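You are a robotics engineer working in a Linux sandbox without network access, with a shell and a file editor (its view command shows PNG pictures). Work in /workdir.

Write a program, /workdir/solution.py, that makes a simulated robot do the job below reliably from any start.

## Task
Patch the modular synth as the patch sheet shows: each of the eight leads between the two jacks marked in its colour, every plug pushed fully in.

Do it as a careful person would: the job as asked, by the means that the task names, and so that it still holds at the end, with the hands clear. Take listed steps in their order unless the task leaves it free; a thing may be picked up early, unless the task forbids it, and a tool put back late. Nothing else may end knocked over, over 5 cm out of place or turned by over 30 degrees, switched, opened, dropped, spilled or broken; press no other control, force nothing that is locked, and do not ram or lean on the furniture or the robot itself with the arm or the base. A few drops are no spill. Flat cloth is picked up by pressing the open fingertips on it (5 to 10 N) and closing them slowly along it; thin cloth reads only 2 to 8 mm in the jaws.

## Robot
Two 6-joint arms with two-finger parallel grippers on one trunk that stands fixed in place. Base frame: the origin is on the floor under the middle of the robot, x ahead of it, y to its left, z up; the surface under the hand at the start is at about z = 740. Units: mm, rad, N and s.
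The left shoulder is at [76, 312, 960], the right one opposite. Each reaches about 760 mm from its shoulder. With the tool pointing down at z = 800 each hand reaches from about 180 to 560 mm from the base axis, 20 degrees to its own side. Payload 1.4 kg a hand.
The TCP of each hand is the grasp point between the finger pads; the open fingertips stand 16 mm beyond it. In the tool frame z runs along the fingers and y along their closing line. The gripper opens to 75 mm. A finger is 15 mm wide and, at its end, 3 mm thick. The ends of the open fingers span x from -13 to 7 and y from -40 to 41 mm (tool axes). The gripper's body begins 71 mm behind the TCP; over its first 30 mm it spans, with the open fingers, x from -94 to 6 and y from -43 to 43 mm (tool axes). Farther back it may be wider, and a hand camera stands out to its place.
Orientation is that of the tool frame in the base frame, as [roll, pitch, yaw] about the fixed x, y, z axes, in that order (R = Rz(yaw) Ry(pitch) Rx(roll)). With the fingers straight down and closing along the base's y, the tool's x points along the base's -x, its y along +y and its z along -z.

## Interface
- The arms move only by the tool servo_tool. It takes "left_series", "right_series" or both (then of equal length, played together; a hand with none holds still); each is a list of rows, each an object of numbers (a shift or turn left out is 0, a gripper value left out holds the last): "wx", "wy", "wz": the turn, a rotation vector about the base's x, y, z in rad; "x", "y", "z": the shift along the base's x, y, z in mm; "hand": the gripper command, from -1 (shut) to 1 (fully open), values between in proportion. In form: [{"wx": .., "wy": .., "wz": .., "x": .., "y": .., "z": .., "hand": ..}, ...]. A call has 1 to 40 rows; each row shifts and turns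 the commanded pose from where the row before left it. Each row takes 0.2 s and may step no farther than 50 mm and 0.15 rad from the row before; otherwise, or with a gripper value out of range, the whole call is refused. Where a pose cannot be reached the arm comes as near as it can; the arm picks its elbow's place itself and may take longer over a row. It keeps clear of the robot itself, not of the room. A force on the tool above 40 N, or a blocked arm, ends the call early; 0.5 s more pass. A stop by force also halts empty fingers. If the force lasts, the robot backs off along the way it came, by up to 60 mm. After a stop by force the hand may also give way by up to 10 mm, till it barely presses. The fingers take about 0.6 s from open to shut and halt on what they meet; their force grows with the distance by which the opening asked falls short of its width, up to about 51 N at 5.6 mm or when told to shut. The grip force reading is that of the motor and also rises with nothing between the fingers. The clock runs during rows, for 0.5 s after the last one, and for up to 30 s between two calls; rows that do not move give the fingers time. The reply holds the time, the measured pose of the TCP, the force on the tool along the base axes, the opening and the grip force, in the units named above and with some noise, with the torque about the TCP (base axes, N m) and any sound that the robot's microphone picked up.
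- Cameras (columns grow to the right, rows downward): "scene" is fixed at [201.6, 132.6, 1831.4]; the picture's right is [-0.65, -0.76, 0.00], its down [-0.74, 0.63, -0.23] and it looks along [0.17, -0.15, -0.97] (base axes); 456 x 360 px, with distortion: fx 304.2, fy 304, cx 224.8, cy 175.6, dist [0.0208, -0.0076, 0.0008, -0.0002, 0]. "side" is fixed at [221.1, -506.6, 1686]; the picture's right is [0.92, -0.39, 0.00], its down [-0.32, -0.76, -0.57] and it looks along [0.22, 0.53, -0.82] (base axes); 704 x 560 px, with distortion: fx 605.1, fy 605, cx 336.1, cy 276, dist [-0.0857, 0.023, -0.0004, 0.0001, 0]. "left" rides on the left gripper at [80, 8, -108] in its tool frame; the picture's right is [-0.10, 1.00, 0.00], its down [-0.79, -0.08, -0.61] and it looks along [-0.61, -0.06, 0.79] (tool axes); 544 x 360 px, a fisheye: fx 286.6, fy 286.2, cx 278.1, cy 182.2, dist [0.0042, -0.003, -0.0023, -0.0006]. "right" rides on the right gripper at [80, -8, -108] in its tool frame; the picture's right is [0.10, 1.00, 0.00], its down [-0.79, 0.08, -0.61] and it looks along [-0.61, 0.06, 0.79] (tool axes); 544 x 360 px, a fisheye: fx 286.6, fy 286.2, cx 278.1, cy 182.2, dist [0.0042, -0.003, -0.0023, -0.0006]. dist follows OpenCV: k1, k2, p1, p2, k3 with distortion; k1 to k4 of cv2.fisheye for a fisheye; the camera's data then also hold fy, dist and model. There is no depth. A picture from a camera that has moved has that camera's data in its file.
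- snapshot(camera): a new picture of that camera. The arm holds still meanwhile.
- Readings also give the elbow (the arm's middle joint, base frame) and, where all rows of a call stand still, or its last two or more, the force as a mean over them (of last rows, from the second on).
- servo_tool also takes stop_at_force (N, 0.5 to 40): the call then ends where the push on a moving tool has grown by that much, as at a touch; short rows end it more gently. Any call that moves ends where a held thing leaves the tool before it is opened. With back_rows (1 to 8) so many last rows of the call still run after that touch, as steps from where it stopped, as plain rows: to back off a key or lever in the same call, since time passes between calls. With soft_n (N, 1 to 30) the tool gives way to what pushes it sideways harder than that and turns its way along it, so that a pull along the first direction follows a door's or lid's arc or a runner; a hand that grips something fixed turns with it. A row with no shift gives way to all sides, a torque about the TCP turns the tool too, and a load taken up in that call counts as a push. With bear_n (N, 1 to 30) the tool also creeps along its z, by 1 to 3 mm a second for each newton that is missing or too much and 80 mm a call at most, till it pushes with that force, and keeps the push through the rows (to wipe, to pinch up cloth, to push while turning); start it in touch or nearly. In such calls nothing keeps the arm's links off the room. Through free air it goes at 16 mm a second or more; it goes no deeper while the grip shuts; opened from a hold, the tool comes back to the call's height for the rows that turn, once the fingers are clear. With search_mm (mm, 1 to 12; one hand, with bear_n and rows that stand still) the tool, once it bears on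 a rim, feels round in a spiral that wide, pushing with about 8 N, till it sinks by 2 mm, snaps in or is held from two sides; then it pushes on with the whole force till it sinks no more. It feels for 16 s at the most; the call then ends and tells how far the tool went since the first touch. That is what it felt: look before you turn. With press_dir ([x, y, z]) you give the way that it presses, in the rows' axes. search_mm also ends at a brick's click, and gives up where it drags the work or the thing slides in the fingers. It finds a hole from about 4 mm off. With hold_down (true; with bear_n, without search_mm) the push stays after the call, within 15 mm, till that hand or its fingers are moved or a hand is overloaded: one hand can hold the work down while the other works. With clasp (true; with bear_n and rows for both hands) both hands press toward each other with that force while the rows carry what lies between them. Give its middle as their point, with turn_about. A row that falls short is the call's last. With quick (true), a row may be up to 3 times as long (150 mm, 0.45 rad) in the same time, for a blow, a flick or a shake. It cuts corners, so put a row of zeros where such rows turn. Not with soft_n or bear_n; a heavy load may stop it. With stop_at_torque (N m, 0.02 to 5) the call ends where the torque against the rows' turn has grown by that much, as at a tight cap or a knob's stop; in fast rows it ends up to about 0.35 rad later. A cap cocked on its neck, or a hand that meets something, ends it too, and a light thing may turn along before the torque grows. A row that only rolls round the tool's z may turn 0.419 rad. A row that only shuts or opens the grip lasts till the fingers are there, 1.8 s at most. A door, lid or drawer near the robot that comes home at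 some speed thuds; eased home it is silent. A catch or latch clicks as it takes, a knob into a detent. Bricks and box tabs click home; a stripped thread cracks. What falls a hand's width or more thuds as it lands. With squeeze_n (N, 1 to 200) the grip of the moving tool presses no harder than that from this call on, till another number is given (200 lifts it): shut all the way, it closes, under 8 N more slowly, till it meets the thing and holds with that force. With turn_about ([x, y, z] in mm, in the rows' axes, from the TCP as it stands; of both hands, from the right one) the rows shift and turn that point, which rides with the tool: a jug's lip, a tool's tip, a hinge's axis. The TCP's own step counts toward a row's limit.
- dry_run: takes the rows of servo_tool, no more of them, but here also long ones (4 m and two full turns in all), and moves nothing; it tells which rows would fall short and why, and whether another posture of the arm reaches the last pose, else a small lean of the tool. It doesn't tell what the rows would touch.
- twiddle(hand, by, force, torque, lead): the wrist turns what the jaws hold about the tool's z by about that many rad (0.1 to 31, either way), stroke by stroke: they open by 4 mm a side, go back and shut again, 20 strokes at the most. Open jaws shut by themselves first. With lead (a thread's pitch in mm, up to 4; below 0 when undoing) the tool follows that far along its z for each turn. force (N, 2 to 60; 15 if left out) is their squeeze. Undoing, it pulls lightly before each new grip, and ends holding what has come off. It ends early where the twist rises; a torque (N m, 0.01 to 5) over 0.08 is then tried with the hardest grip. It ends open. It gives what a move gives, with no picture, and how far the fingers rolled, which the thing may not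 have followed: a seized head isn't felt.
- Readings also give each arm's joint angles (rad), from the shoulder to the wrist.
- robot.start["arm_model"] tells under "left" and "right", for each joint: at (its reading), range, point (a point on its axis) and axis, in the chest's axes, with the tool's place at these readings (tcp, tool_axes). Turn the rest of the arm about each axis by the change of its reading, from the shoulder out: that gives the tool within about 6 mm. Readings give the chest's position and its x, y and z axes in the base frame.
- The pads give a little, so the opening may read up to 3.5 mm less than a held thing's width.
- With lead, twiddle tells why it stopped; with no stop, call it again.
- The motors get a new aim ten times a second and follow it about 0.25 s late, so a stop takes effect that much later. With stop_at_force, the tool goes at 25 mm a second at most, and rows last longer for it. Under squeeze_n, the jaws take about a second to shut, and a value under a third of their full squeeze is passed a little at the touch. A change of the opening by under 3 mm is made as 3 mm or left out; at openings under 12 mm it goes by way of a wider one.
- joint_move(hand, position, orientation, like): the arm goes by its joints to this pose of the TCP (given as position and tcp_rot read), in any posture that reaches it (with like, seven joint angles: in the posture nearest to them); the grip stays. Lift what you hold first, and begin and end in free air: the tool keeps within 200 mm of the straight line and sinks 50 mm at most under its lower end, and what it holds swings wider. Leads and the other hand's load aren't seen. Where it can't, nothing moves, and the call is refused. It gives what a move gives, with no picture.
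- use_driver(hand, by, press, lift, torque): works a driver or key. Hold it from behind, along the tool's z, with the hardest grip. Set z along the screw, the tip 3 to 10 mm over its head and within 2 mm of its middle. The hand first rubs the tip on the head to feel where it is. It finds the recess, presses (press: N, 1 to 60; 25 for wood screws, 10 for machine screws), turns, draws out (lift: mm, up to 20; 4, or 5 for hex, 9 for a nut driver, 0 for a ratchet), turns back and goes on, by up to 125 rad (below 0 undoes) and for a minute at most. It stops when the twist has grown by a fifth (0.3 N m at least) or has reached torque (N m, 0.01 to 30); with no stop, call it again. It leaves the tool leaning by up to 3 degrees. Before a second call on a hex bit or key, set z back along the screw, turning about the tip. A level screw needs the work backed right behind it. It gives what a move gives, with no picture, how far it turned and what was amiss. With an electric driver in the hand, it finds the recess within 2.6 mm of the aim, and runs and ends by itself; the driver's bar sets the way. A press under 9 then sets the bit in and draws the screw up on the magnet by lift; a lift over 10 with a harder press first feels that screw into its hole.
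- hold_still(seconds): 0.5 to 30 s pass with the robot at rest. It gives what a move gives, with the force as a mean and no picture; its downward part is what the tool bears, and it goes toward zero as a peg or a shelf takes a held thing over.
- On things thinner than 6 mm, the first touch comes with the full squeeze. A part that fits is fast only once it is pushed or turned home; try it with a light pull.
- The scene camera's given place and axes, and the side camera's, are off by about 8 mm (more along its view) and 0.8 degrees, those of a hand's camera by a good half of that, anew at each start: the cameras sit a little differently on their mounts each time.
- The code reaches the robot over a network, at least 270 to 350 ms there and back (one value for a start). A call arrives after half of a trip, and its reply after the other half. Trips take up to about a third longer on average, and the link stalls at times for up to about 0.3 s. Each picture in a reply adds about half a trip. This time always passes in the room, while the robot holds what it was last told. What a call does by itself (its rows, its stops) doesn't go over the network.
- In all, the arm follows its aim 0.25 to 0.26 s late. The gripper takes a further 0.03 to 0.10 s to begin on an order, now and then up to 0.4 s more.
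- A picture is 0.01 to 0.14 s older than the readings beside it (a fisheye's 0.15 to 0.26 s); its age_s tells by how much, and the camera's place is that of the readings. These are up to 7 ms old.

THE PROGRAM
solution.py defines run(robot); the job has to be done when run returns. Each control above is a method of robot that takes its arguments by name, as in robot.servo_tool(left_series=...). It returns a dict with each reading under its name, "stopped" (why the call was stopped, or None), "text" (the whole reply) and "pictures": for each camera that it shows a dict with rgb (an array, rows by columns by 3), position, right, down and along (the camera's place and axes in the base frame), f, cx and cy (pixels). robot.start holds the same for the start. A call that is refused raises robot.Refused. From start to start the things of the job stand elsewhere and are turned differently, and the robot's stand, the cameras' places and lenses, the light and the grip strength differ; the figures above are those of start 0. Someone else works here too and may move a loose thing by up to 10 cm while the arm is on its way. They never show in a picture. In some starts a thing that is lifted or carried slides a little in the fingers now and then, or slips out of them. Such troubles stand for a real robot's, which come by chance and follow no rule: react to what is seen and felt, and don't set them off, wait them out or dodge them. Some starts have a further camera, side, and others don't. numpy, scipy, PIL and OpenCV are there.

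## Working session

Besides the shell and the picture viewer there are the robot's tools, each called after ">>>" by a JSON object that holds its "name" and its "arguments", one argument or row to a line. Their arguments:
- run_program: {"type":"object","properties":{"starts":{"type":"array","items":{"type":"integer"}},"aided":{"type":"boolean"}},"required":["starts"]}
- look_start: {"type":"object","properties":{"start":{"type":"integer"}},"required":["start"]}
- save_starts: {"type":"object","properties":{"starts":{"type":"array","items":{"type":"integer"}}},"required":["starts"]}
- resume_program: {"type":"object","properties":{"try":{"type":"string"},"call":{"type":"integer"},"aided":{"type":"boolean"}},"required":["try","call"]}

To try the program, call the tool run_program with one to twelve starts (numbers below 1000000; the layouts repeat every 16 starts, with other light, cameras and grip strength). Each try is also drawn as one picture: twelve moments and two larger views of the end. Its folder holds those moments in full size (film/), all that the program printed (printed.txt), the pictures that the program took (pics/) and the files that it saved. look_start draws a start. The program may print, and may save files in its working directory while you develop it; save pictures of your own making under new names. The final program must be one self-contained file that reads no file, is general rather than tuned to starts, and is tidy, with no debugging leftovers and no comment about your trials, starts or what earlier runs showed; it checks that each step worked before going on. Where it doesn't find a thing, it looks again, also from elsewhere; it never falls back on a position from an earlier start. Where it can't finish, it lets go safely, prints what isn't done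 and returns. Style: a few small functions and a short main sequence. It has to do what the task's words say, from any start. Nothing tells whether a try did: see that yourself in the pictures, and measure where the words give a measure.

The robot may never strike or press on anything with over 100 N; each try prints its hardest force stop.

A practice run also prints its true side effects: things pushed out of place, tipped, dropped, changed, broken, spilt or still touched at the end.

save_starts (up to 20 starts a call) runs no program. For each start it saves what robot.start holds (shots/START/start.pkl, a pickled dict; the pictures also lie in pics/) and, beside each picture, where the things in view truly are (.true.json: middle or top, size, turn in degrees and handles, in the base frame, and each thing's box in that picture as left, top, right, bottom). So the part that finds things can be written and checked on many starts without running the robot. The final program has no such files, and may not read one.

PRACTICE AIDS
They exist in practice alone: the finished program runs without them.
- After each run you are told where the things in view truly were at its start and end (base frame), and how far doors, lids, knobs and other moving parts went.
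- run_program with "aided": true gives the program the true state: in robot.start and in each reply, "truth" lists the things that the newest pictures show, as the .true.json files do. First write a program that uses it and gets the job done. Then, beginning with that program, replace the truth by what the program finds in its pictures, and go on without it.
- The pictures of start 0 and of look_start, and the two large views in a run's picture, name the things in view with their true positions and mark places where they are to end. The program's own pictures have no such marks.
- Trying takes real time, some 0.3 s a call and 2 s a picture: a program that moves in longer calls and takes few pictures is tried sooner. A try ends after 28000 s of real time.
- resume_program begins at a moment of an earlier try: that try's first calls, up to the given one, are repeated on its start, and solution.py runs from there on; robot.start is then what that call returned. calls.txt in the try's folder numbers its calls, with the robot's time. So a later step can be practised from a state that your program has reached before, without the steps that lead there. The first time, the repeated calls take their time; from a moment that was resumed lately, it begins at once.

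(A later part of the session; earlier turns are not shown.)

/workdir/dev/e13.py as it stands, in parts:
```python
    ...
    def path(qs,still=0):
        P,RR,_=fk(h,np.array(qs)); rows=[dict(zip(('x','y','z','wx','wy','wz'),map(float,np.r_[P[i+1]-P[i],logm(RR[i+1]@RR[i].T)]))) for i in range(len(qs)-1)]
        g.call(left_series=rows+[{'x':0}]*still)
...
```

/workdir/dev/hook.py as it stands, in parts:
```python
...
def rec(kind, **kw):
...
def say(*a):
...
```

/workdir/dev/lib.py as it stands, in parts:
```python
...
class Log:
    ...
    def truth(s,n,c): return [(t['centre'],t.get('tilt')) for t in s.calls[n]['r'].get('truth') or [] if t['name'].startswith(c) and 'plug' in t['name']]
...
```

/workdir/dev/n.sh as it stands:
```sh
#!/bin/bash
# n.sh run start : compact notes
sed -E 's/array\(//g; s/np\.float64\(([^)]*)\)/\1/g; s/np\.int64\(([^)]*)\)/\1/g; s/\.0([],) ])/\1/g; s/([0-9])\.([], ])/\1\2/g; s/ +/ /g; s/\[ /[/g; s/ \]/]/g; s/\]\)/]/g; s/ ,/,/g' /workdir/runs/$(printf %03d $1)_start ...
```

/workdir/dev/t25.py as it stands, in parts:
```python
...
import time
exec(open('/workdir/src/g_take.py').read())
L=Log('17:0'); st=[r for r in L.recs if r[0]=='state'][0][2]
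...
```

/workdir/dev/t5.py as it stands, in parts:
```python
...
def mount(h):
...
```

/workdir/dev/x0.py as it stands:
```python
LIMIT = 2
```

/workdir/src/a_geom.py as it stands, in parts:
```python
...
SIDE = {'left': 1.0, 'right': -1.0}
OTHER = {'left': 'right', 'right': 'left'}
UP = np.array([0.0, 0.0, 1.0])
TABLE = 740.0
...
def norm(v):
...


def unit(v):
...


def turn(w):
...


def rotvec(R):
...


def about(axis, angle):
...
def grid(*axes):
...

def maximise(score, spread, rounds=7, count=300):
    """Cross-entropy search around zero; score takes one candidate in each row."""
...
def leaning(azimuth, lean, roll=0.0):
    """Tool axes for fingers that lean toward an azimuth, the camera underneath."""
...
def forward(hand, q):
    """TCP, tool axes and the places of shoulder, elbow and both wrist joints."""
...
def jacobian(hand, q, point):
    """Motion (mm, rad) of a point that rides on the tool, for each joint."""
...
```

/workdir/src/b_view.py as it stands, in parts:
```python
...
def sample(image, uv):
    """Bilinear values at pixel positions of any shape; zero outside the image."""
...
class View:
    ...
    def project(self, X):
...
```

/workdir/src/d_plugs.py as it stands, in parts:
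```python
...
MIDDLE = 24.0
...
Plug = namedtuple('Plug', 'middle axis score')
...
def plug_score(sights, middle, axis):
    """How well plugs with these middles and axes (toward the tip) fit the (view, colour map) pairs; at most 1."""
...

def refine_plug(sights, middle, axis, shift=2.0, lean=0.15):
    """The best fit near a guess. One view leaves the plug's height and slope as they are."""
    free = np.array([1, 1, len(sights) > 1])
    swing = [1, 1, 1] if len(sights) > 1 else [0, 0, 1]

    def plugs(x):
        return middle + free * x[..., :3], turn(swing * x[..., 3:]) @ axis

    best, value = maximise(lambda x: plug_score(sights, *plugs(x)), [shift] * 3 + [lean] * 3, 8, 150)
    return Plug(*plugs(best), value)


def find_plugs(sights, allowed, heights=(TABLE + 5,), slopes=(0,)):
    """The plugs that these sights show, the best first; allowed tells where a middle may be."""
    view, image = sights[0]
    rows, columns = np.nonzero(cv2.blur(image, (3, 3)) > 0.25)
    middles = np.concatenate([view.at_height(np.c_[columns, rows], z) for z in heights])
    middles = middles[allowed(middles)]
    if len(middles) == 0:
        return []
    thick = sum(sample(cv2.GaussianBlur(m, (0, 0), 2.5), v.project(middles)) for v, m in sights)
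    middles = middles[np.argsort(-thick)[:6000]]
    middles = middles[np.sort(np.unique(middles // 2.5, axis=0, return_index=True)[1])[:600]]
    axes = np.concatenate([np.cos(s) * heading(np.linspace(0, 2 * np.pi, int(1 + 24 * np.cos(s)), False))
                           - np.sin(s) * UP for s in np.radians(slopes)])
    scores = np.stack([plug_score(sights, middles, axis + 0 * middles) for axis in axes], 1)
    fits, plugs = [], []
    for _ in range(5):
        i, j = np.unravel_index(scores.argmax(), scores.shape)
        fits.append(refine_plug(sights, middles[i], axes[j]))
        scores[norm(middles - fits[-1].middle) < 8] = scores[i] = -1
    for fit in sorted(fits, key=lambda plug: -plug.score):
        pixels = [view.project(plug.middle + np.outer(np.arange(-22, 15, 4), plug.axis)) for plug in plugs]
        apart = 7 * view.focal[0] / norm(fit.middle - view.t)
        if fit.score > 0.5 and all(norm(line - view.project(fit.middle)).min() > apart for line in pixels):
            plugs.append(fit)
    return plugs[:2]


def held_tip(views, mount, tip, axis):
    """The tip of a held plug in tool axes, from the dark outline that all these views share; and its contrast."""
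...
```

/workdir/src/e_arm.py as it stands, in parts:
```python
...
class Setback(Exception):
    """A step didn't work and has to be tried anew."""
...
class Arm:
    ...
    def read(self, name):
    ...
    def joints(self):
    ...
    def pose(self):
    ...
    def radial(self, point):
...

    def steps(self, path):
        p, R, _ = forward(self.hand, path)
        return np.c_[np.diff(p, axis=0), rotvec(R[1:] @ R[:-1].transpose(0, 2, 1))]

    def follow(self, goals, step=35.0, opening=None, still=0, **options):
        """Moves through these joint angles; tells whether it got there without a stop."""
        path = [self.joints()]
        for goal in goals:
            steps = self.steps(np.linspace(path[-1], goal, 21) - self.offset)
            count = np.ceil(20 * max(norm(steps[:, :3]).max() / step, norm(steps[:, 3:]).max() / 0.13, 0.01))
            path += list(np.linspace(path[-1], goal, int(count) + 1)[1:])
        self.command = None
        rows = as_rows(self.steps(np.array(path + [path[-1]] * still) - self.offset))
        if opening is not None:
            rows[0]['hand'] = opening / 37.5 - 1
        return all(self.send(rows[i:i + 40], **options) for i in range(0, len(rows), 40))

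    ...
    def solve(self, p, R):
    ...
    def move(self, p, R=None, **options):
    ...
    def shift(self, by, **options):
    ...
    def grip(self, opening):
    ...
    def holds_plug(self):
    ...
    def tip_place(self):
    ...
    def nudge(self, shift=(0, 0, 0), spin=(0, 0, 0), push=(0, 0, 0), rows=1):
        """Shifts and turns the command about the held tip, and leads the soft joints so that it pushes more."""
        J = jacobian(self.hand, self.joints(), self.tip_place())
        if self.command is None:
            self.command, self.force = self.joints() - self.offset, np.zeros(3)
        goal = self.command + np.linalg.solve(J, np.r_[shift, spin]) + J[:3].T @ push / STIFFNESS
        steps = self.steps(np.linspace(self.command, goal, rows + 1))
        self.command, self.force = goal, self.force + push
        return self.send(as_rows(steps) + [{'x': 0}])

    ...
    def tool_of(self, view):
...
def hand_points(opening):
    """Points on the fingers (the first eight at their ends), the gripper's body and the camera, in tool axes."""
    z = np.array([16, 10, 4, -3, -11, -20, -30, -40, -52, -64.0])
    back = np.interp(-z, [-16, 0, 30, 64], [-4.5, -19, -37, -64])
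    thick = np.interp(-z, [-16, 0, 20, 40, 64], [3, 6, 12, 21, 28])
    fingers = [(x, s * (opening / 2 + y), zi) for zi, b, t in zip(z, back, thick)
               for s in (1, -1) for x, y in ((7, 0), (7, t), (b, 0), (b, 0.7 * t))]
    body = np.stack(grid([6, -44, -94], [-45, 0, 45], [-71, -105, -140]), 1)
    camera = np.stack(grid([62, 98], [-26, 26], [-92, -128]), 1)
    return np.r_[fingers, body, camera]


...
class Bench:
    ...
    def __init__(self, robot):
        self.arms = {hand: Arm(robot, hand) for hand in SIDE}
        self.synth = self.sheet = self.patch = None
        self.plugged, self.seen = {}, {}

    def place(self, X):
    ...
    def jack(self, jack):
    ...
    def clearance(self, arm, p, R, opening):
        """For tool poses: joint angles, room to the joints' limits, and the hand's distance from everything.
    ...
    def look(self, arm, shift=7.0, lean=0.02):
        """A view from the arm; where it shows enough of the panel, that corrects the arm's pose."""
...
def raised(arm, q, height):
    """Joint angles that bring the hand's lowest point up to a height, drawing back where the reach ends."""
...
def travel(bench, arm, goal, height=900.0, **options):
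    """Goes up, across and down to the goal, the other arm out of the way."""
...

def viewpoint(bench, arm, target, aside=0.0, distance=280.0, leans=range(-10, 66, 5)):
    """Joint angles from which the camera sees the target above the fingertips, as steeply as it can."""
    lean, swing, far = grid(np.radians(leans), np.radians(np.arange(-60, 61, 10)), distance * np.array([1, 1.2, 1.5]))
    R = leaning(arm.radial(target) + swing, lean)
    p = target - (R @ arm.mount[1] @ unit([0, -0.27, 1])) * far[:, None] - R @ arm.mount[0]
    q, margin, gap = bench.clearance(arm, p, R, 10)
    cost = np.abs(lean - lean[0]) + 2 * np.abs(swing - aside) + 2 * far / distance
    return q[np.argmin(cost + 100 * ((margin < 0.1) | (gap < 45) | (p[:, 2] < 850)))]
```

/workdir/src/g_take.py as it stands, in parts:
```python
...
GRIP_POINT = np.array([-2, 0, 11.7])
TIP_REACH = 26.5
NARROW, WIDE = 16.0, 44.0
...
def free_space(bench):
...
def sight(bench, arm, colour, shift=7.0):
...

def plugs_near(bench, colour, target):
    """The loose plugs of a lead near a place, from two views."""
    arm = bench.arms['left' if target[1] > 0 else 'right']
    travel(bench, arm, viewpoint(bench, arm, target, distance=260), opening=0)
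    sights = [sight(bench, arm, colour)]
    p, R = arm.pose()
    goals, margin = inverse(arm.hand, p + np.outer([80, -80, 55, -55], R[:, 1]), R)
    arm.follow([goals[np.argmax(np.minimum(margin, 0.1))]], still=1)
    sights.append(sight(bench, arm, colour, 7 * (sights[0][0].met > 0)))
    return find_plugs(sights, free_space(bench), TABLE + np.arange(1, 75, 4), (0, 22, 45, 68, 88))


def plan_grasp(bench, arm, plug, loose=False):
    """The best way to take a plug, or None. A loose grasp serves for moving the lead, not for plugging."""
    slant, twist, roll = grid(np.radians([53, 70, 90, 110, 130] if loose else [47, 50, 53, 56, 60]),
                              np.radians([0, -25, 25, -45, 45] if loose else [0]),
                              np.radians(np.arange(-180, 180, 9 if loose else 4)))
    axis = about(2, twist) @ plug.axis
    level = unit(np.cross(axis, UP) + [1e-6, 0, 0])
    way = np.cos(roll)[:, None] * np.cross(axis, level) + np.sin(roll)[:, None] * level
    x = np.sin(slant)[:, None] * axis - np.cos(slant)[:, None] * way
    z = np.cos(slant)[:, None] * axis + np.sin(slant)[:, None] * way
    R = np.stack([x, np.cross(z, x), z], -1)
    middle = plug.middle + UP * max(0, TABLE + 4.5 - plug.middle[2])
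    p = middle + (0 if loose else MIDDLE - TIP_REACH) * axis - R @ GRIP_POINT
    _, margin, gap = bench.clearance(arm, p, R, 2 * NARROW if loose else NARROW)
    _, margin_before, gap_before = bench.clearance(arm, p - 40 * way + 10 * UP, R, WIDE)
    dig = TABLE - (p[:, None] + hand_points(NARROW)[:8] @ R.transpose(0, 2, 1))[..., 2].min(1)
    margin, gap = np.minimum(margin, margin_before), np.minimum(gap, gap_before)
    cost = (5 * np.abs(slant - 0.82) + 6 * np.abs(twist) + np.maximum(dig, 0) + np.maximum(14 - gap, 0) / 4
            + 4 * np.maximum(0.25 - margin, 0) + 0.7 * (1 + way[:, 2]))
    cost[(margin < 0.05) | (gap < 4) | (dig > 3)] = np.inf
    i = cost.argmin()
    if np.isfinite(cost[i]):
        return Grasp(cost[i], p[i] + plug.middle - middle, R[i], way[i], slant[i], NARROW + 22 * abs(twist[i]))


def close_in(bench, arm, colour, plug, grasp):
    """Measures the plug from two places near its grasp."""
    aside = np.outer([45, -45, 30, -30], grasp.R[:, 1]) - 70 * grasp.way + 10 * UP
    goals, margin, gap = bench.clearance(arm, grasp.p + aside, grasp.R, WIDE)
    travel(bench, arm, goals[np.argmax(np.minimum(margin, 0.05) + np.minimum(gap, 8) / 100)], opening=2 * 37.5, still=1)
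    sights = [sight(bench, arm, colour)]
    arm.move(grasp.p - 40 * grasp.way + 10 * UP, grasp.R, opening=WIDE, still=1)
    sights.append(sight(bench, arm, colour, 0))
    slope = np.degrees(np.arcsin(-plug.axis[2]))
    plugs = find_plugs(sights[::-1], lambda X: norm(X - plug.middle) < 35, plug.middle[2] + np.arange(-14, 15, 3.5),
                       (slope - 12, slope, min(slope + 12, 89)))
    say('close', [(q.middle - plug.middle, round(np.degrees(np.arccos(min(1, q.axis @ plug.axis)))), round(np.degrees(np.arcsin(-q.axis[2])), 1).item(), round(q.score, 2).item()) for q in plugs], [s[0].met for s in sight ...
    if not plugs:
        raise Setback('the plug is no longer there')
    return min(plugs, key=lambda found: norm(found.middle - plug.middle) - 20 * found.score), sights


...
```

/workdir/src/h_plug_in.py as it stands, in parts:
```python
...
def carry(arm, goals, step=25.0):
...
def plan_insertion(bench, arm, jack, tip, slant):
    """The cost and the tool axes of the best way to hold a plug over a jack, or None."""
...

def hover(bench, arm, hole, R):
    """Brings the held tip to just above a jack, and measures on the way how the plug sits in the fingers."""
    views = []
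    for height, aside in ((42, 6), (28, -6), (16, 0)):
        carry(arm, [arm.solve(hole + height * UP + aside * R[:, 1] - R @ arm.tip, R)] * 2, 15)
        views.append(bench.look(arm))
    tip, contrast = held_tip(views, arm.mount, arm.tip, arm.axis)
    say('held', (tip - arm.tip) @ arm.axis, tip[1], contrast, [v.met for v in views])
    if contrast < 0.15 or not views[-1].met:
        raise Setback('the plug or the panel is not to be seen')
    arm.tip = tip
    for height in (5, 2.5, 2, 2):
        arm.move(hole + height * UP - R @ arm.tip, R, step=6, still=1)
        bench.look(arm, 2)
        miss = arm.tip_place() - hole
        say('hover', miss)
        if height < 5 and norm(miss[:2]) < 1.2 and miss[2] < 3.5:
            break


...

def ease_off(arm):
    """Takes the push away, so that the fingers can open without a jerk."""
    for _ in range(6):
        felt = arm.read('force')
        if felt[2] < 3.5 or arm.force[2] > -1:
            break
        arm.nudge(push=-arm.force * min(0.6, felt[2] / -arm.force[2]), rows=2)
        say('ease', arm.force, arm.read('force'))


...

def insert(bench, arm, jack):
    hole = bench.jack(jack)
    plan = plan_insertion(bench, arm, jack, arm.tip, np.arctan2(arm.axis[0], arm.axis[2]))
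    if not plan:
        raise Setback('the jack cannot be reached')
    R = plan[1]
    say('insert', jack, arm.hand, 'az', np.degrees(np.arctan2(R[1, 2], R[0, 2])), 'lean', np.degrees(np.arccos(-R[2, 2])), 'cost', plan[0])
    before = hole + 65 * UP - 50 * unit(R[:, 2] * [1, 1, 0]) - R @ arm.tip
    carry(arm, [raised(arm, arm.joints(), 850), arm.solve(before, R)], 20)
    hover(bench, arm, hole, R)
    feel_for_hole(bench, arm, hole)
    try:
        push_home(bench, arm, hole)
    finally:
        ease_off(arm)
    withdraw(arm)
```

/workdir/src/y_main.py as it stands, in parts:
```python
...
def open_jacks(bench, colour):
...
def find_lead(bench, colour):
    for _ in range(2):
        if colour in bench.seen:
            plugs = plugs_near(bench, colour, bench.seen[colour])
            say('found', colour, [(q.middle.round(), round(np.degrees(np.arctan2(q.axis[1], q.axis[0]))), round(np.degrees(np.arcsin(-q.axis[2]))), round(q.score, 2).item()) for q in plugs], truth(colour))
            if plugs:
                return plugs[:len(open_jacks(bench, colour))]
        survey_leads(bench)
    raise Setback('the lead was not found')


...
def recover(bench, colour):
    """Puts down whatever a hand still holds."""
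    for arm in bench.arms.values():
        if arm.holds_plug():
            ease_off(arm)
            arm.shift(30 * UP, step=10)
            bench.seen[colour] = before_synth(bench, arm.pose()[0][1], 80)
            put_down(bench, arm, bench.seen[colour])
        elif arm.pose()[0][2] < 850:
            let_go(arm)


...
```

```bash
cd /workdir; cp -r src src_ctx4; python - <<'E'
import re
def sub(f,a,b):
    s=open(f).read(); assert s.count(a)==1,(f,a,s.count(a)); open(f,'w').write(s.replace(a,b))
def cut(f,a,b,new):
    s=open(f).read(); i=s.index(a); j=s.index(b,i) if b else len(s); open(f,'w').write(s[:i]+new+s[j:])
# --- plugs
cut('src/d_plugs.py','def refine_plug','def find_plugs','''def refine_plug(sights, middle, axis, shift=2.0, lean=0.15):
    """The best fit near a guess. One view leaves the plug's distance and its lean toward the camera as they are."""
    ray = unit(middle - sights[0][0].t)
    along = np.outer(ray, ray)
    free, swing = (np.eye(3), np.eye(3)) if len(sights) > 1 else (np.eye(3) - along, along)

    def plugs(x):
        return middle + x[..., :3] @ free, turn(x[..., 3:] @ swing) @ axis

    best, value = maximise(lambda x: plug_score(sights, *plugs(x)), [shift] * 3 + [lean] * 3, 8, 150)
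    return Plug(*plugs(best), value)


''')
open('src/d_plugs.py','a').write('''

def held_plug(views, poses, tip, axis, ray):
    """The tip and axis of a held plug in tool axes, and how clearly these views from the side show them.

    The tip lies on the ray. Each view but the first has a tool pose, and is compared with the one before."""
    depth, swing = grid(np.arange(-10, 10, 0.25), np.radians(np.arange(-27, 28, 1.5)))
    tips, axes = tip + np.outer(depth, ray), about(1, swing) @ axis
    length, aside, weight = np.array([(s, t, w) for s in (1.5, 4, 6.5, 9, 11.5) for t, w in
                                      ((-0.9, 1), (0.9, 1), (-3, -1), (3, -1))]
                                     + [(15.5, t, 1) for t in (-3.4, 3.4)] + [(15.5, t, -1) for t in (-6, 6)]).T
    total = 0
    for before, view, (p, R) in zip(views, views[1:], poses):
        change = np.minimum(np.abs(view.rgb - before.rgb).mean(2) / 40, 1)
        ends, ways = p + tips @ R.T, axes @ R.T
        across = unit(np.cross(ways, ends - view.t))
        X = ends[:, None] - length[:, None] * ways[:, None] + aside[:, None] * across[:, None]
        total = total + sample(change, view.project(X)) @ weight / 12 / len(poses)
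    best = total.argmax()
    return tips[best], axes[best], total[best]
''')
# --- arm
sub('src/e_arm.py',"body = np.stack(grid([6, -44, -94], [-45, 0, 45], [-71, -105, -140]), 1)",
"""body = np.stack(grid(np.linspace(6, -97, 6), [-47, -16, 16, 47], [-69, -93, -117, -141]), 1)
    body = body[(np.abs(body - [-45, 0, -120]) > 45).any(1)]""")
sub('src/e_arm.py','''    def steps(self, path):''','''    def slant(self):
        return np.arctan2(self.axis[0], self.axis[2])

    def outline(self, q):
        p, R, links = forward(self.hand, q)
        return np.concatenate([p[..., None, :] + hand_points(10)[::3] @ np.swapaxes(R, -1, -2), links], -2)

    def steps(self, path):''')
cut('src/e_arm.py','def viewpoint',None,'''def viewpoint(bench, arm, target, aside=0.0, distance=280.0, leans=range(-10, 66, 5), beside=None):
    """Joint angles from which the camera sees the target above the fingertips, at the first lean that it can."""
    lean, swing, far = grid(np.radians(leans), np.radians(np.arange(-60, 61, 10)), distance * np.array([1, 1.2, 1.5]))
    R = leaning(arm.radial(target) + swing, lean)
    p = target - (R @ arm.mount[1] @ unit([0, -0.27, 1])) * far[:, None] - R @ arm.mount[0]
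    q, margin, gap = bench.clearance(arm, p, R, 10)
    if beside is not None:
        gap = np.minimum(gap, norm(arm.outline(q)[:, :, None] - beside).min((1, 2)) - 35)
    cost = np.abs(lean - lean[0]) + 2 * np.abs(swing - aside) + 2 * far / distance
    return q[np.argmin(cost + 100 * ((margin < 0.1) | (gap < 45) | (p[:, 2] < 830)))]
''')
sub('src/e_arm.py',"self.plugged, self.seen = {}, {}","self.plugged, self.seated, self.seen = {}, set(), {}")
# --- take
cut('src/g_take.py','def plugs_near','def plan_grasp','''def plugs_near(bench, colour, target, standing):
    """The loose plugs of a lead near a place. It takes two views to measure one that its cord holds up."""
    arm = bench.arms['left' if target[1] > 0 else 'right']
    sights = []
    for aside, leans in ((-0.5, range(15, 50, 5)), (0.5, range(15, 50, 5))) if standing else ((0, range(-10, 66, 5)),):
        travel(bench, arm, viewpoint(bench, arm, target, aside, 260, leans), opening=0, still=1)
        sights.append(sight(bench, arm, colour))
    say('met', [s[0].met for s in sights])
    if standing:
        return find_plugs(sights, free_space(bench), TABLE + np.arange(1, 75, 4), (0, 22, 45, 68, 88))
    return find_plugs(sights, free_space(bench))


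''')
cut('src/g_take.py','def close_in',None,'''def look_closer(bench, arm, colour, plug, shift):
    found = refine_plug([sight(bench, arm, colour, 0)], plug.middle, plug.axis, shift, 0.03 * shift)
    say('closer', found.middle - plug.middle, np.degrees(np.arccos(min(1, found.axis @ plug.axis))), found.score)
    if found.score < 0.45:
        raise Setback('the plug is no longer there')
    return found


def descend(arm, goal, R, way, beyond):
    """Goes along the way in short steps, to so far beyond the goal or until the fingers touch something."""
    for _ in range(8):
        left = (goal - arm.pose()[0]) @ way
        arm.move(goal + (3.5 - left) * way, R)
        now = (goal - arm.pose()[0]) @ way
        say('down', now, (arm.pose()[0] - goal) @ R[:, 1], arm.read('force'))
        if now < 1.5 - beyond or left - now < 1.5:
            return


def take(bench, arm, colour, plug, loose=False):
    """Grips a plug and notes how it sits in the fingers."""
    grasp = plan_grasp(bench, arm, plug, loose)
    travel(bench, arm, arm.solve(grasp.p - 55 * grasp.way + 10 * UP, grasp.R), opening=0, still=1)
    say('met', bench.look(arm).met)
    arm.move(grasp.p - 38 * grasp.way + 5 * UP, grasp.R, opening=WIDE, step=10, still=2)
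    plug = look_closer(bench, arm, colour, plug, 5.0)
    grasp = plan_grasp(bench, arm, plug, loose)
    if not grasp:
        raise Setback('the plug cannot be reached')
    arm.move(grasp.p - 18 * grasp.way, grasp.R, step=10, opening=30, still=1)
    near = look_closer(bench, arm, colour, plug, 1.5)
    goal = grasp.p + near.middle - plug.middle
    lying = plug.axis[2] > -0.25
    arm.move(goal - (9 if lying else 6) * grasp.way, grasp.R, opening=grasp.opening, step=5, still=1)
    descend(arm, goal, grasp.R, grasp.way, 12 if lying else 3.5)
    bench.look(arm, 0)
    p, R = arm.pose()
    arm.grip(0)
    middle = near.middle + grasp.way * ((p - goal) @ grasp.way) * lying
    arm.axis = unit((near.axis @ R) * [1, 0, 1])
    arm.tip = ((middle + MIDDLE * near.axis - p) @ R) * [1, 0, 1]
    say('opening', arm.read('opening'), 'tip', arm.tip, 'slant', np.degrees(arm.slant()), 'cost', grasp.cost, 'way', grasp.way)
    if not arm.holds_plug():
        raise Setback('the plug was missed')
    arm.shift(25 * UP - 15 * grasp.way, step=12)
''')
# --- plug in
cut('src/h_plug_in.py','def hover(',None,'''def holding_axes(bench, arm, jack):
    plan = plan_insertion(bench, arm, jack, arm.tip, arm.slant())
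    if not plan or plan[1][2, 2] > -0.48:
        raise Setback('the plug cannot be brought to the jack as it is held')
    R = plan[1]
    say('plan', jack, arm.hand, 'az', np.degrees(np.arctan2(R[1, 2], R[0, 2])), 'lean', np.degrees(np.arccos(-R[2, 2])), 'cost', plan[0])
    return R


def measure_grip(bench, arm, hole, R):
    """Lowers the held plug toward a jack, while both cameras measure how it sits in the fingers."""
    other = bench.arms[OTHER[arm.hand]]
    square = np.arctan2(R[1, 2], R[0, 2]) + 1.3 * SIDE[arm.hand] - other.radial(hole)
    beside = arm.outline(np.array([arm.joints(), arm.solve(hole - R @ arm.tip, R)])).reshape(-1, 3)
    goal = viewpoint(bench, other, hole + 25 * UP, square, 210, (40, 35, 45, 30, 50, 25), beside)
    other.follow([raised(other, goal, 880), goal], opening=0, still=2)
    own, side = [], [bench.look(other)]
    for height, aside in ((48, 6), (32, -6), (16, 0)):
        carry(arm, [arm.solve(hole + height * UP + aside * R[:, 1] - R @ arm.tip, R)] * 2, 15)
        own.append(bench.look(arm))
        side.append(bench.look(other, 2))
    tip, contrast = held_tip(own, arm.mount, arm.tip, arm.axis)
    say('held', (tip - arm.tip) @ arm.axis, tip[1], contrast, [v.met for v in own], [v.met for v in side])
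    if contrast < 0.15 or not own[-1].met:
        raise Setback('the plug or the panel is not to be seen')
    rec('grip', tip0=arm.tip, axis0=arm.axis, tip=tip, hole=hole, colour=arm.colour, hand=arm.hand)
    arm.tip = tip
    tip, axis, clarity = held_plug(side, [arm.tool_of(view) for view in own], tip, arm.axis, unit(tip - arm.mount[0]))
    say('side', (tip - arm.tip) @ unit(tip - arm.mount[0]), np.degrees(np.arctan2(axis[0], axis[2]) - arm.slant()), clarity, 'tilt', np.degrees(np.arccos(-(R @ axis)[2])), truth(arm.colour))
    if clarity > 0.25:
        arm.tip, arm.axis = tip, axis


def hover(bench, arm, aim, R):
    """Brings the held tip to just above a point."""
    for height in (5, 2.5, 2, 2):
        arm.move(aim + height * UP - R @ arm.tip, R, step=6, still=1)
        if not bench.look(arm, 2).met and not bench.look(arm).met:
            raise Setback('the panel is not to be seen')
        miss = arm.tip_place() - aim
        say('hover', miss)
        if height < 5 and norm(miss[:2]) < 0.9 and miss[2] < 3.5:
            return


def press(bench, arm, hole, most):
    """Pushes the held plug straight down, a little harder each time, till it snaps in or that force is reached."""
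    R = arm.pose()[1]
    R = turn(np.cross(R @ arm.axis, -UP)) @ R
    height = arm.tip_place()[2]
    most = min(most, 4300 / abs(jacobian(arm.hand, arm.joints(), hole)[2, 3]))
    sunk, spin, felt = 0, np.zeros(3), np.zeros(3)
    while not arm.snapped and felt[2] < most and -arm.force[2] < 1.3 * most:
        if not arm.nudge(sunk * UP, spin, 0.3 * felt * [1, 1, 0] - 3.5 * UP, 2):
            return
        seen = bench.look(arm, 2).met > 0
        felt, miss = arm.read('force'), arm.tip_place() - hole
        sunk, inside = (miss[2] + hole[2] - height) * seen, miss[2] < -2.6
        spin, felt[:2] = 0.5 * rotvec(R @ arm.pose()[1].T) * seen * inside, felt[:2] * inside
        height += sunk
        say('push', seen, miss, np.degrees(2 * spin), 'cmd', arm.force, 'felt', arm.read('force'), truth(arm.colour)[:1])


def find_hole(bench, arm, hole, R):
    """Sets the tip on the jack and pushes; where it doesn't sink in, tries a little to one side."""
    arm.snapped = False
    for ahead, aside in ((0, 0), (1.5, 0), (-1.5, 0), (0, 1.2), (0, -1.2), (3, 0), (-3, 0)):
        aim = hole + ahead * unit(R[:, 2] * [1, 1, 0]) + aside * R[:, 1]
        hover(bench, arm, aim, R)
        arm.nudge(shift=(aim - arm.tip_place()) * [0.7, 0.7, 1], rows=2)
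        press(bench, arm, hole, 8)
        if arm.tip_place()[2] < hole[2] - 3.3:
            return
        arm.nudge(shift=4 * UP, push=-arm.force, rows=3)
    raise Setback('the hole was not found')


def ease_off(arm):
    """Takes the push away, so that the fingers can open without a jerk."""
    for _ in range(6):
        felt = arm.read('force')
        if felt[2] < 3.5 or arm.force[2] > -1:
            break
        arm.nudge(push=-arm.force * min(0.6, felt[2] / -arm.force[2]), rows=2)
        say('ease', arm.force, arm.read('force'))
    arm.grip(NARROW)


def press_upright(bench, arm, jack):
    """Takes a plug that is half in anew, with the hand more upright, where the wrist is stronger."""
    hole = bench.jack(jack)
    tip = hole + UP * np.clip(arm.tip_place()[2] - hole[2], -11, -4)
    for slant in np.radians([20, 26, 32, 38, 44]):
        held = GRIP_POINT + [3, 0, -2] + TIP_REACH * np.array([np.sin(slant), 0, np.cos(slant)])
        plan = plan_insertion(bench, arm, jack, held, slant)
        if plan:
            break
    else:
        return
    (p, R), arm.tip, arm.axis = arm.pose(), held, -plan[1][2]
    say('upright', np.degrees(slant))
    way = turn(np.outer([0.25, 0.5, 0.75, 1], rotvec(plan[1] @ R.T))) @ R
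    places = np.linspace(p, tip - plan[1] @ held, 5)[1:]
    arm.follow([arm.solve(*pose) for pose in zip(places, way)], step=8, still=1)
    bench.look(arm)
    arm.move(places[-1], way[-1], step=4, still=1)
    arm.grip(0)
    bench.look(arm, 2)
    say('regrip', arm.read('opening'), arm.tip_place() - hole)
    if arm.holds_plug():
        arm.command, arm.force = None, np.zeros(3)
        press(bench, arm, hole, 32)
    ease_off(arm)


def insert(bench, arm, jack, colour):
    hole = bench.jack(jack)
    R = holding_axes(bench, arm, jack)
    before = hole + 70 * UP - 40 * unit(R[:, 2] * [1, 1, 0]) - R @ arm.tip
    carry(arm, [raised(arm, arm.joints(), 850), arm.solve(before, R)], 20)
    measure_grip(bench, arm, hole, R)
    find_hole(bench, arm, hole, holding_axes(bench, arm, jack))
    press(bench, arm, hole, 32)
    ease_off(arm)
    try:
        if not arm.snapped:
            press_upright(bench, arm, jack)
    finally:
        bench.plugged[jack] = colour
        arm.shift(-45 * arm.pose()[1][:, 2], step=12)
    if arm.snapped:
        bench.seated.add(jack)
''')
sub('src/y_main.py',"plugs = plugs_near(bench, colour, bench.seen[colour])","plugs = plugs_near(bench, colour, bench.seen[colour], len(open_jacks(bench, colour)) == 1)")
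sub('src/y_main.py',"""    insert(bench, arm, jack)
    bench.plugged[jack] = colour
    say('DONE', colour, jack)""","""    insert(bench, arm, jack, colour)
    say('DONE', colour, jack, arm.snapped)""")
sub('src/y_main.py',"""            ease_off(arm)
            arm.shift(30""","""            arm.shift(30""")
sub('src/e_arm.py',"        self.command = None\n        rows","        self.command, self.force = None, np.zeros(3)\n        rows")
sub('src/e_arm.py',"self.command, self.force = self.joints() - self.offset, np.zeros(3)","self.command = self.joints() - self.offset")
sub('src/h_plug_in.py',"        arm.command, arm.force = None, np.zeros(3)\n","")
E
python - <<'E'
import sys; sys.path.insert(0,'/workdir/dev')
from lib import *
print(len(hand_points(10)))
E
dev/mk.sh dev/x0.py
```

```text
160
```

>>> {"name": "run_program", "arguments": {
  "starts": [0],
  "aided": true
}}

```text
start 0: the program ran to its end; ended at 452 s after 312 calls; force stops 0; side effects: none; picture: runs/020_start0/film.png
truly, at the start (base frame, mm): red synth lead middle [517.0, 327.0, 742.0]; red patch plug middle [497.0, 227.0, 745.0], turned -174.0 degrees; red patch plug middle [537.0, 226.0, 745.0], turned -9.0 degrees; orange synth lead middle [568.0, -351.0, 743.0]; orange patch plug middle [593.0, -254.0, 745.0], turned 154.0 degrees; orange patch plug middle [628.0, -268.0, 745.0], turned 154.0 degrees; yellow synth lead middle [360.0, -310.0, 743.0]; yellow patch plug middle [340.0, -208.0, 745.0], turned -125.0 degrees; yellow patch plug middle [378.0, -211.0, 745.0], turned -178.0 degrees; green synth lead middle [374.0, 250.0, 744.0]; green patch plug middle [379.0, 148.0, 745.0], turned -155.0 degrees; green patch plug middle [417.0, 160.0, 745.0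], turned 19.0 degrees; blue synth lead middle [582.0, 378.0, 742.0]; blue patch plug middle [587.0, 276.0, 745.0], turned 2.0 degrees; blue patch plug middle [626.0, 286.0, 745.0], turned -5.0 degrees; purple synth lead middle [349.0, -211.0, 742.0]
truly, at the end (base frame, mm): red synth lead middle [587.0, 121.0, 829.0]; red patch plug middle [520.0, 125.0, 803.0], turned 147.0 degrees; red patch plug middle [550.0, 93.0, 806.0], turned 157.0 degrees; orange synth lead middle [568.0, -351.0, 743.0]; orange patch plug middle [593.0, -254.0, 745.0], turned 154.0 degrees; orange patch plug middle [628.0, -268.0, 745.0], turned 154.0 degrees; yellow synth lead middle [548.0, 36.0, 826.0]; yellow patch plug middle [517.0, 97.0, 803.0], turned 27.0 degrees; yellow patch plug middle [543.0, 39.0, 803.0], turned 31.0 degrees; green synth lead middle [374.0, 250.0, 744.0]; green patch plug middle [379.0, 148.0, 745.0], turned -155.0 degrees; green patch plug middle [417.0, 160.0, 745.0], turned 19.0 degrees; blue synth lead middle [582.0, 378.0, 742.0]; blue patch plug middle [587.0, 276.0, 745.0], turned 2.0 degrees; blue patch plug middle [626.0, 286.0, 745.0], turned -5.0 degrees; purple synth lead middle [349.0, -210.0, 742.0]
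4 plugs in
```

```bash
cd /workdir; dev/n.sh 20 0 | cut -c1-200
```

```text
[36 71s] met [214]
[36 71s] found red [([496, 228, 745], -90, 1, 0.94), ([536, 228, 745], -89, 1, 0.92)] [([497, 227, 745], 90), ([537, 226, 745], 90)]
[36 71s] take red left (1, 2)
[38 77s] met 0
[40 80s] closer [-0.81 -2.18 -0.05] 0.62 0.98
[42 82s] closer [0.14 -2.2 -0.01] 0.92 1.0
[44 85s] down 5.17 -0.8 [-3.3 -1.3 1.2]
[45 86s] down 4.38 -0.79 [3.9 4.8 3.7]
[47 88s] opening 8.5 tip [18.84 0 27.67] slant 52.6 cost 0.53 way [-0 0.02 -1]
[51 102s] plan (1, 2) left az -22.29 lean 48.6 cost 0.68
[63 117s] held -1.1 0.4 0.56 [205, 210, 225] [150, 148, 149, 148]
[63 117s] side 2.5 4.5 0.53 tilt 8.5 [([435, 50, 754], 54), ([553, 88, 832], 5)]
[63 117s] plan (1, 2) left az -22.29 lean 51.1 cost 1.35
[65 120s] hover [-0.17 -1.06 5.05]
[67 122s] hover [0.27 0.03 2.61]
[70 126s] push True [-0.7 0.11 -2.17] [-0 -0 -0] cmd [0 0 -3.5] felt [2.3 -1.1 1.3] [([435, 50, 754], 54)]
[72 128s] push True [-0.78 0.1 -3.76] [-1.95 -5.47 -0.01] cmd [0 0 -7] felt [2.5 -1 4.8] [([435, 50, 754], 54)]
[74 130s] push True [-0.45 0.1 -6.41] [-0.91 -3.12 -0.08] cmd [0.75 -0.3 -10.5] felt [3 -2 5.4] [([435, 50, 754], 53)]
[76 132s] push True [-0.51 0.13 -7.31] [-0.73 -2.74 -0.04] cmd [0.75 -0.3 -14] felt [5 -2.1 7.4] [([435, 50, 754], 53)]
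[78 134s] push True [0 0.08 -8.07] [-0.22 -1.47 -0.21] cmd [2.25 -0.93 -17.5] felt [3.7 -2.3 10.8] [([435, 50, 755], 53)]
[80 136s] push False [-3 -0.1 -11.6] [-0 -0 0] cmd [3.36 -1.62 -21] felt [-0.1 0.8 16.6] [([435, 50, 755], 53)]
[82 138s] push False [-3.82 0.79 -13.11] [-0 -0 -0] cmd [3.33 -1.38 -24.5] felt [5.3 -1.8 18.7] [([435, 50, 755], 53)]
[84 140s] push False [-4.45 1.22 -16.01] [-0 -0 -0] cmd [4.92 -1.92 -28] felt [1.8 -1.3 20.8] [([434, 50, 755], 53)]
[86 142s] push False [-6.07 2.34 -19.93] [-0 -0 -0] cmd [5.46 -2.31 -31.5] felt [5.3 -2.4 18.8] [([434, 50, 755], 53)]
[87 144s] ease [2.2 -0.93 -12.7] [3.5 -0.7 5.8]
[88 145s] ease [1.2 -0.51 -6.9] [5.5 -1.8 -0.2]
[89 146s] upright 20.0
[94 153s] regrip 8.3 [-9.19 3.91 -18.02]
[96 155s] push True [-9.16 3.86 -18.05] [-0.74 -1.95 -0.07] cmd [0 0 -3.5] felt [-0.2 -0.3 1.4] [([431, 51, 754], 54)]
[98 157s] push True [-8.89 3.72 -18.24] [-0.35 -0.95 -0.09] cmd [-0.06 -0.09 -7] felt [4.3 -1.8 6.4] [([431, 51, 754], 54)]
[100 159s] push True [-8.82 3.68 -18.31] [-0.25 -0.76 -0.08] cmd [1.23 -0.63 -10.5] felt [-1.8 0.2 7] [([431, 51, 754], 54)]
[102 161s] push True [-8.58 3.56 -18.44] [-0.01 -0.2 -0.08] cmd [0.69 -0.57 -14] felt [2.5 -1.6 11.8] [([431, 51, 754], 54)]
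[104 163s] push True [-8.54 3.54 -18.48] [0.02 -0.1 -0.09] cmd [1.44 -1.05 -17.5] felt [0 -1.1 15.4] [([431, 51, 754], 54)]
[106 165s] push True [-8.53 3.53 -18.57] [-0 -0.2 -0.09] cmd [1.44 -1.38 -21] felt [-2.3 2.2 17.2] [([431, 51, 754], 54)]
[108 167s] push True [-8.35 3.48 -18.87] [0.16 0.21 -0.09] cmd [0.75 -0.72 -24.5] felt [1.1 -1.6 21.5] [([431, 51, 754], 54)]
[110 169s] push True [-8.38 3.49 -19.37] [0.1 0.05 -0.11] cmd [1.08 -1.2 -28] felt [0.2 -0.5 24.1] [([431, 51, 754], 54)]
[112 171s] push True [-8.4 3.51 -19.39] [0.06 -0.08 -0.1] cmd [1.14 -1.35 -31.5] felt [-1.3 -0.3 26.7] [([431, 51, 754], 54)]
[114 173s] push True [-8.33 3.47 -19.41] [0.13 0.1 -0.11] cmd [0.75 -1.44 -35] felt [-0.5 1.1 27.9] [([431, 51, 754], 54)]
[116 175s] push True [-8.38 3.49 -19.39] [0.09 0.01 -0.12] cmd [0.6 -1.11 -38.5] felt [0.5 0.5 30] [([431, 51, 754], 54)]
[118 177s] push True [-8.46 3.52 -19.41] [-0.01 -0.22 -0.13] cmd [0.75 -0.96 -42] felt [-1.5 0.8 34.8] [([431, 51, 754], 54)]
[119 179s] ease [0.3 -0.38 -16.8] [-2 0 13.7]
[120 180s] ease [0.12 -0.15 -6.72] [3 -2 3.2]
[122 184s] DONE red (1, 2) False
[127 196s] met [131, 164]
[127 196s] found red [([436, 55, 756], -154, 32, 0.91)] [([435, 55, 754], 53), ([550, 93, 806], 1)]
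[127 196s] take red left (0, 1)
[129 200s] met 120
[131 202s] closer [0.33 0.47 0.16] 1.08 0.98
[133 204s] closer [0.29 0.1 0.2] 0.52 0.99
[135 208s] down 1.8 0.64 [0.5 -0.2 1]
[136 209s] down -2.18 -0.27 [-3.2 1.9 1.1]
[138 210s] opening 8.5 tip [19.94 0 25.46] slant 53.05 cost 0.66 way [0.59 -0.08 -0.8]
[139 212s] plan (0, 1) left az -17.29 lean 47.05 cost 0.69
[151 229s] held 0.1 0.4 0.57 [231, 229, 226] [119, 120, 121, 120]
[151 229s] side 3.25 -4.5 0.46 tilt 1.5 [([524, 122, 834], 2), ([550, 93, 806], 0)]
[151 229s] plan (0, 1) left az -17.29 lean 48.55 cost 0.38
[153 232s] hover [-0.71 -0.84 3.87]
[155 233s] hover [-0.09 -0.68 2.81]
[158 237s] push True [-1.27 0.02 -1.32] [0 -0 0] cmd [0 0 -3.5] felt [1.3 0 3.9] [([519, 124, 816], 0)]
[160 239s] push True [-0.51 0.18 -3.91] [0.14 -0.24 0.03] cmd [0 0 -7] felt [3.2 -2.2 3.6] [([520, 125, 813], 0)]
[162 241s] push True [-0.79 0.16 -7.28] [0.14 -0.22 0.01] cmd [0.96 -0.66 -10.5] felt [3.1 -1.4 4.7] [([520, 125, 810], 0)]
[164 243s] push True [-1.04 0.19 -7.54] [0.06 -0.33 0.02] cmd [0.96 -0.66 -14] felt [3.4 -2.1 6.5] [([520, 125, 809], 0)]
[166 245s] push True [-0.66 0.14 -8.76] [0.32 0.08 0.01] cmd [1.98 -1.29 -17.5] felt [4.1 -1.9 8.7] [([520, 125, 808], 0)]
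[168 247s] push True [-0.85 0.16 -9.2] [0.26 -0.11 -0.05] cmd [3.21 -1.86 -21] felt [4.1 -1.2 11.9] [([520, 125, 808], 0)]
[170 249s] push True [-0.56 0.13 -10.6] [0.01 -0.21 -0.08] cmd [4.44 -2.22 -24.5] felt [3.5 -1.3 13.3] [([520, 125, 806], 0)]
[171 251s] heard snap
[172 251s] push True [0.03 0.1 -13.95] [0.02 -0.18 0.04] cmd [5.49 -2.61 -28] felt [3.7 -1.6 14.9] [([520, 125, 803], 0)]
[173 253s] ease [2.57 -1.22 -13.1] [6.7 -2.3 0.7]
[175 256s] DONE red (0, 1) True
[178 264s] met [0]
[178 264s] found yellow [([374, -218, 745], 93, 2, 0.88), ([336, -216, 745], 93, -1, 0.87)] [([340, -208, 745], 87), ([378, -211, 745], 90)]
[178 264s] take yellow right (1, 4)
[180 270s] met 85
[182 273s] closer [3.18 4.52 0.29] 2.14 0.98
[184 275s] closer [0.81 0.12 0.06] 0.64 1.0
[186 278s] down 8.43 0.31 [-1.6 -2.3 6]
[188 280s] opening 8.1 tip [17.9 -0 27.29] slant 52.13 cost 0.53 way [0 -0.03 -1]
[192 294s] plan (1, 4) right az 32.71 lean 48.13 cost 1.06
[204 309s] held -2.6 -1.4 0.58 [109, 131, 137] [222, 221, 220, 219]
[204 309s] side 5.5 4.5 0.42 tilt 8.5 [([444, 24, 758], 43), ([552, 41, 835], 6)]
[204 309s] plan (1, 4) right az 32.71 lean 50.63 cost 2.33
[206 312s] hover [-1.39 -0.07 -0.26]
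[208 314s] hover [-1.09 0.84 1.39]
[210 315s] hover [-0.7 1.06 1.98]
[212 317s] hover [-0.02 0.83 3.16]
[215 321s] push True [-1.39 -1.47 -0.48] [0 -0 0] cmd [0 0 -3.5] felt [1.3 1 2.5] [([444, 23, 758], 43)]
[217 323s] push True [-1.18 -1.95 -6] [3.2 -5.59 0.43] cmd [0 0 -7] felt [0.7 0.4 2] [([444, 23, 758], 43)]
[219 325s] push True [-1.42 -1.55 -11.38] [1.14 -2.93 0.3] cmd [0.21 0.12 -10.5] felt [2.1 2.5 6.5] [([441, 24, 760], 46)]
[221 327s] push True [-1.43 -1.5 -11.42] [1.01 -2.77 0.02] cmd [0.21 0.12 -14] felt [3.9 3.3 9.8] [([441, 24, 760], 46)]
[223 329s] push True [-0.61 -1.21 -11.57] [0.33 -1.74 0.07] cmd [1.38 1.11 -17.5] felt [3.5 2.2 10] [([441, 24, 760], 46)]
[225 331s] push False [-2.4 -2.97 -14.72] [0 -0 -0] cmd [2.43 1.77 -21] felt [3.1 1.9 13] [([441, 24, 761], 47)]
[226 333s] heard snap
[227 333s] push False [-3.13 -3.07 -17.4] [0 -0 -0] cmd [3.36 2.34 -24.5] felt [6.3 4.5 13.3] [([439, 24, 762], 48)]
[228 335s] ease [1.54 1.07 -11.2] [6.7 3.6 0]
[230 338s] DONE yellow (1, 4) True
[235 350s] met [160, 157]
[235 350s] found yellow [([395, 11, 754], -179, 31, 0.84)] [([394, 11, 752], 60), ([543, 38, 803], 1)]
[235 350s] take yellow left (0, 2)
[237 354s] met 0
[239 357s] closer [-2 -0.08 -0.93] 0.27 0.88
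[241 359s] closer [-1.21 -1.31 -0.39] 2.09 0.94
[243 362s] down 2.31 -0.24 [-3.6 2.3 0.7]
[244 364s] down 0.08 -0.01 [-3.7 1.5 1.9]
[245 365s] down -0.02 0.23 [-4.8 3 5.3]
[247 366s] opening 8.5 tip [17.32 0 30.1] slant 46.44 cost 0.1 way [0.51 -0.06 -0.86]
[248 368s] plan (0, 2) left az -22.29 lean 46.44 cost 0.31
[260 384s] held -2.4 0.2 0.43 [223, 225, 217] [160, 160, 163, 163]
[260 384s] side -3.25 7.5 0.52 tilt 7.5 [([515, 97, 836], 2), ([543, 38, 803], 0)]
[260 384s] plan (0, 2) left az -22.29 lean 47.94 cost 1.52
[262 387s] hover [0.14 1.28 4.31]
[264 389s] hover [0.7 0.32 1.59]
[267 393s] push True [-0.91 0.24 -1.38] [-0 -0 -0] cmd [0 0 -3.5] felt [2.1 -1 1] [([517, 97, 815], 1)]
[269 395s] push True [-1.12 0.29 -3.12] [-2.05 -5.93 -0.04] cmd [0 0 -7] felt [3 -1.5 4.3] [([517, 97, 813], 1)]
[271 397s] push True [-0.56 0.13 -6.33] [-0.71 -2.83 -0.16] cmd [0.9 -0.45 -10.5] felt [5 -1.7 3.8] [([516, 98, 810], 2)]
[273 399s] push True [-0.55 0.09 -6.37] [-0.6 -2.52 -0.06] cmd [0.9 -0.45 -14] felt [6.9 -2.6 7.6] [([515, 98, 810], 3)]
[275 401s] push True [-0.09 0.07 -6.47] [-0.16 -1.53 -0.08] cmd [2.97 -1.23 -17.5] felt [3.8 -1.3 11.3] [([515, 98, 810], 4)]
[277 403s] push True [-0.16 -0.13 -6.49] [-0.1 -0.82 -0.29] cmd [4.11 -1.62 -21] felt [2.9 -2.1 12.6] [([515, 98, 810], 5)]
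[279 405s] push True [-0.98 0.01 -6.47] [-0.03 -0.62 -0.3] cmd [4.98 -2.25 -24.5] felt [1.1 0.4 17.2] [([515, 98, 809], 5)]
[281 407s] push True [-1.11 -0.11 -6.49] [-0.02 -0.45 -0.38] cmd [5.31 -2.13 -28] felt [3.2 -1.1 19.8] [([515, 98, 809], 5)]
[283 409s] push True [-0.54 -0.22 -6.56] [0.13 -0.06 -0.39] cmd [6.27 -2.46 -31.5] felt [7.8 -3.4 18.1] [([515, 98, 809], 5)]
[285 411s] push True [-0 -0.29 -6.64] [-0.23 0.03 0.03] cmd [8.61 -3.48 -35] felt [3.6 -2 19.2] [([515, 98, 809], 5)]
[286 413s] ease [3.89 -1.57 -15.8] [2.9 -1.2 6.5]
[287 414s] ease [2.29 -0.92 -9.3] [3.8 -0.3 0]
[288 415s] upright 20.0
[293 422s] regrip 8.3 [-5.41 1.86 -8.78]
[295 424s] push True [-5.4 1.91 -9.03] [-0.34 -1.37 0.05] cmd [0 0 -3.5] felt [-3 1.4 -0.3] [([517, 97, 809], 2)]
[297 426s] push True [-5.37 1.98 -9.91] [-0.11 -0.69 0.09] cmd [-0.9 0.42 -7] felt [-0.2 -0.2 1.7] [([517, 97, 809], 1)]
[299 428s] push True [-5.57 2.11 -11.57] [-0 -0.39 0.11] cmd [-0.96 0.36 -10.5] felt [3.5 -2 7.3] [([517, 97, 808], 1)]
[301 430s] push True [-5.51 2.1 -12.72] [0.08 -0.24 0.11] cmd [0.09 -0.24 -14] felt [1.5 0.2 11.7] [([517, 97, 807], 1)]
[303 432s] push True [-5.46 2.14 -14.31] [0.11 -0.17 0.13] cmd [0.54 -0.18 -17.5] felt [-1.7 0.7 12.9] [([517, 97, 806], 1)]
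[304 434s] heard snap
[305 434s] push True [-5.54 2.04 -17.15] [0.22 0.06 -0.04] cmd [0.03 0.03 -21] felt [2.3 -0.6 16.2] [([517, 97, 803], 0)]
[306 436s] ease [0.01 0.01 -8.4] [1.5 -1.6 6]
[307 438s] ease [0 0 -3.36] [-1.9 1.4 0.1]
[309 441s] DONE yellow (0, 2) True
[312 452s] end real 767.05
```

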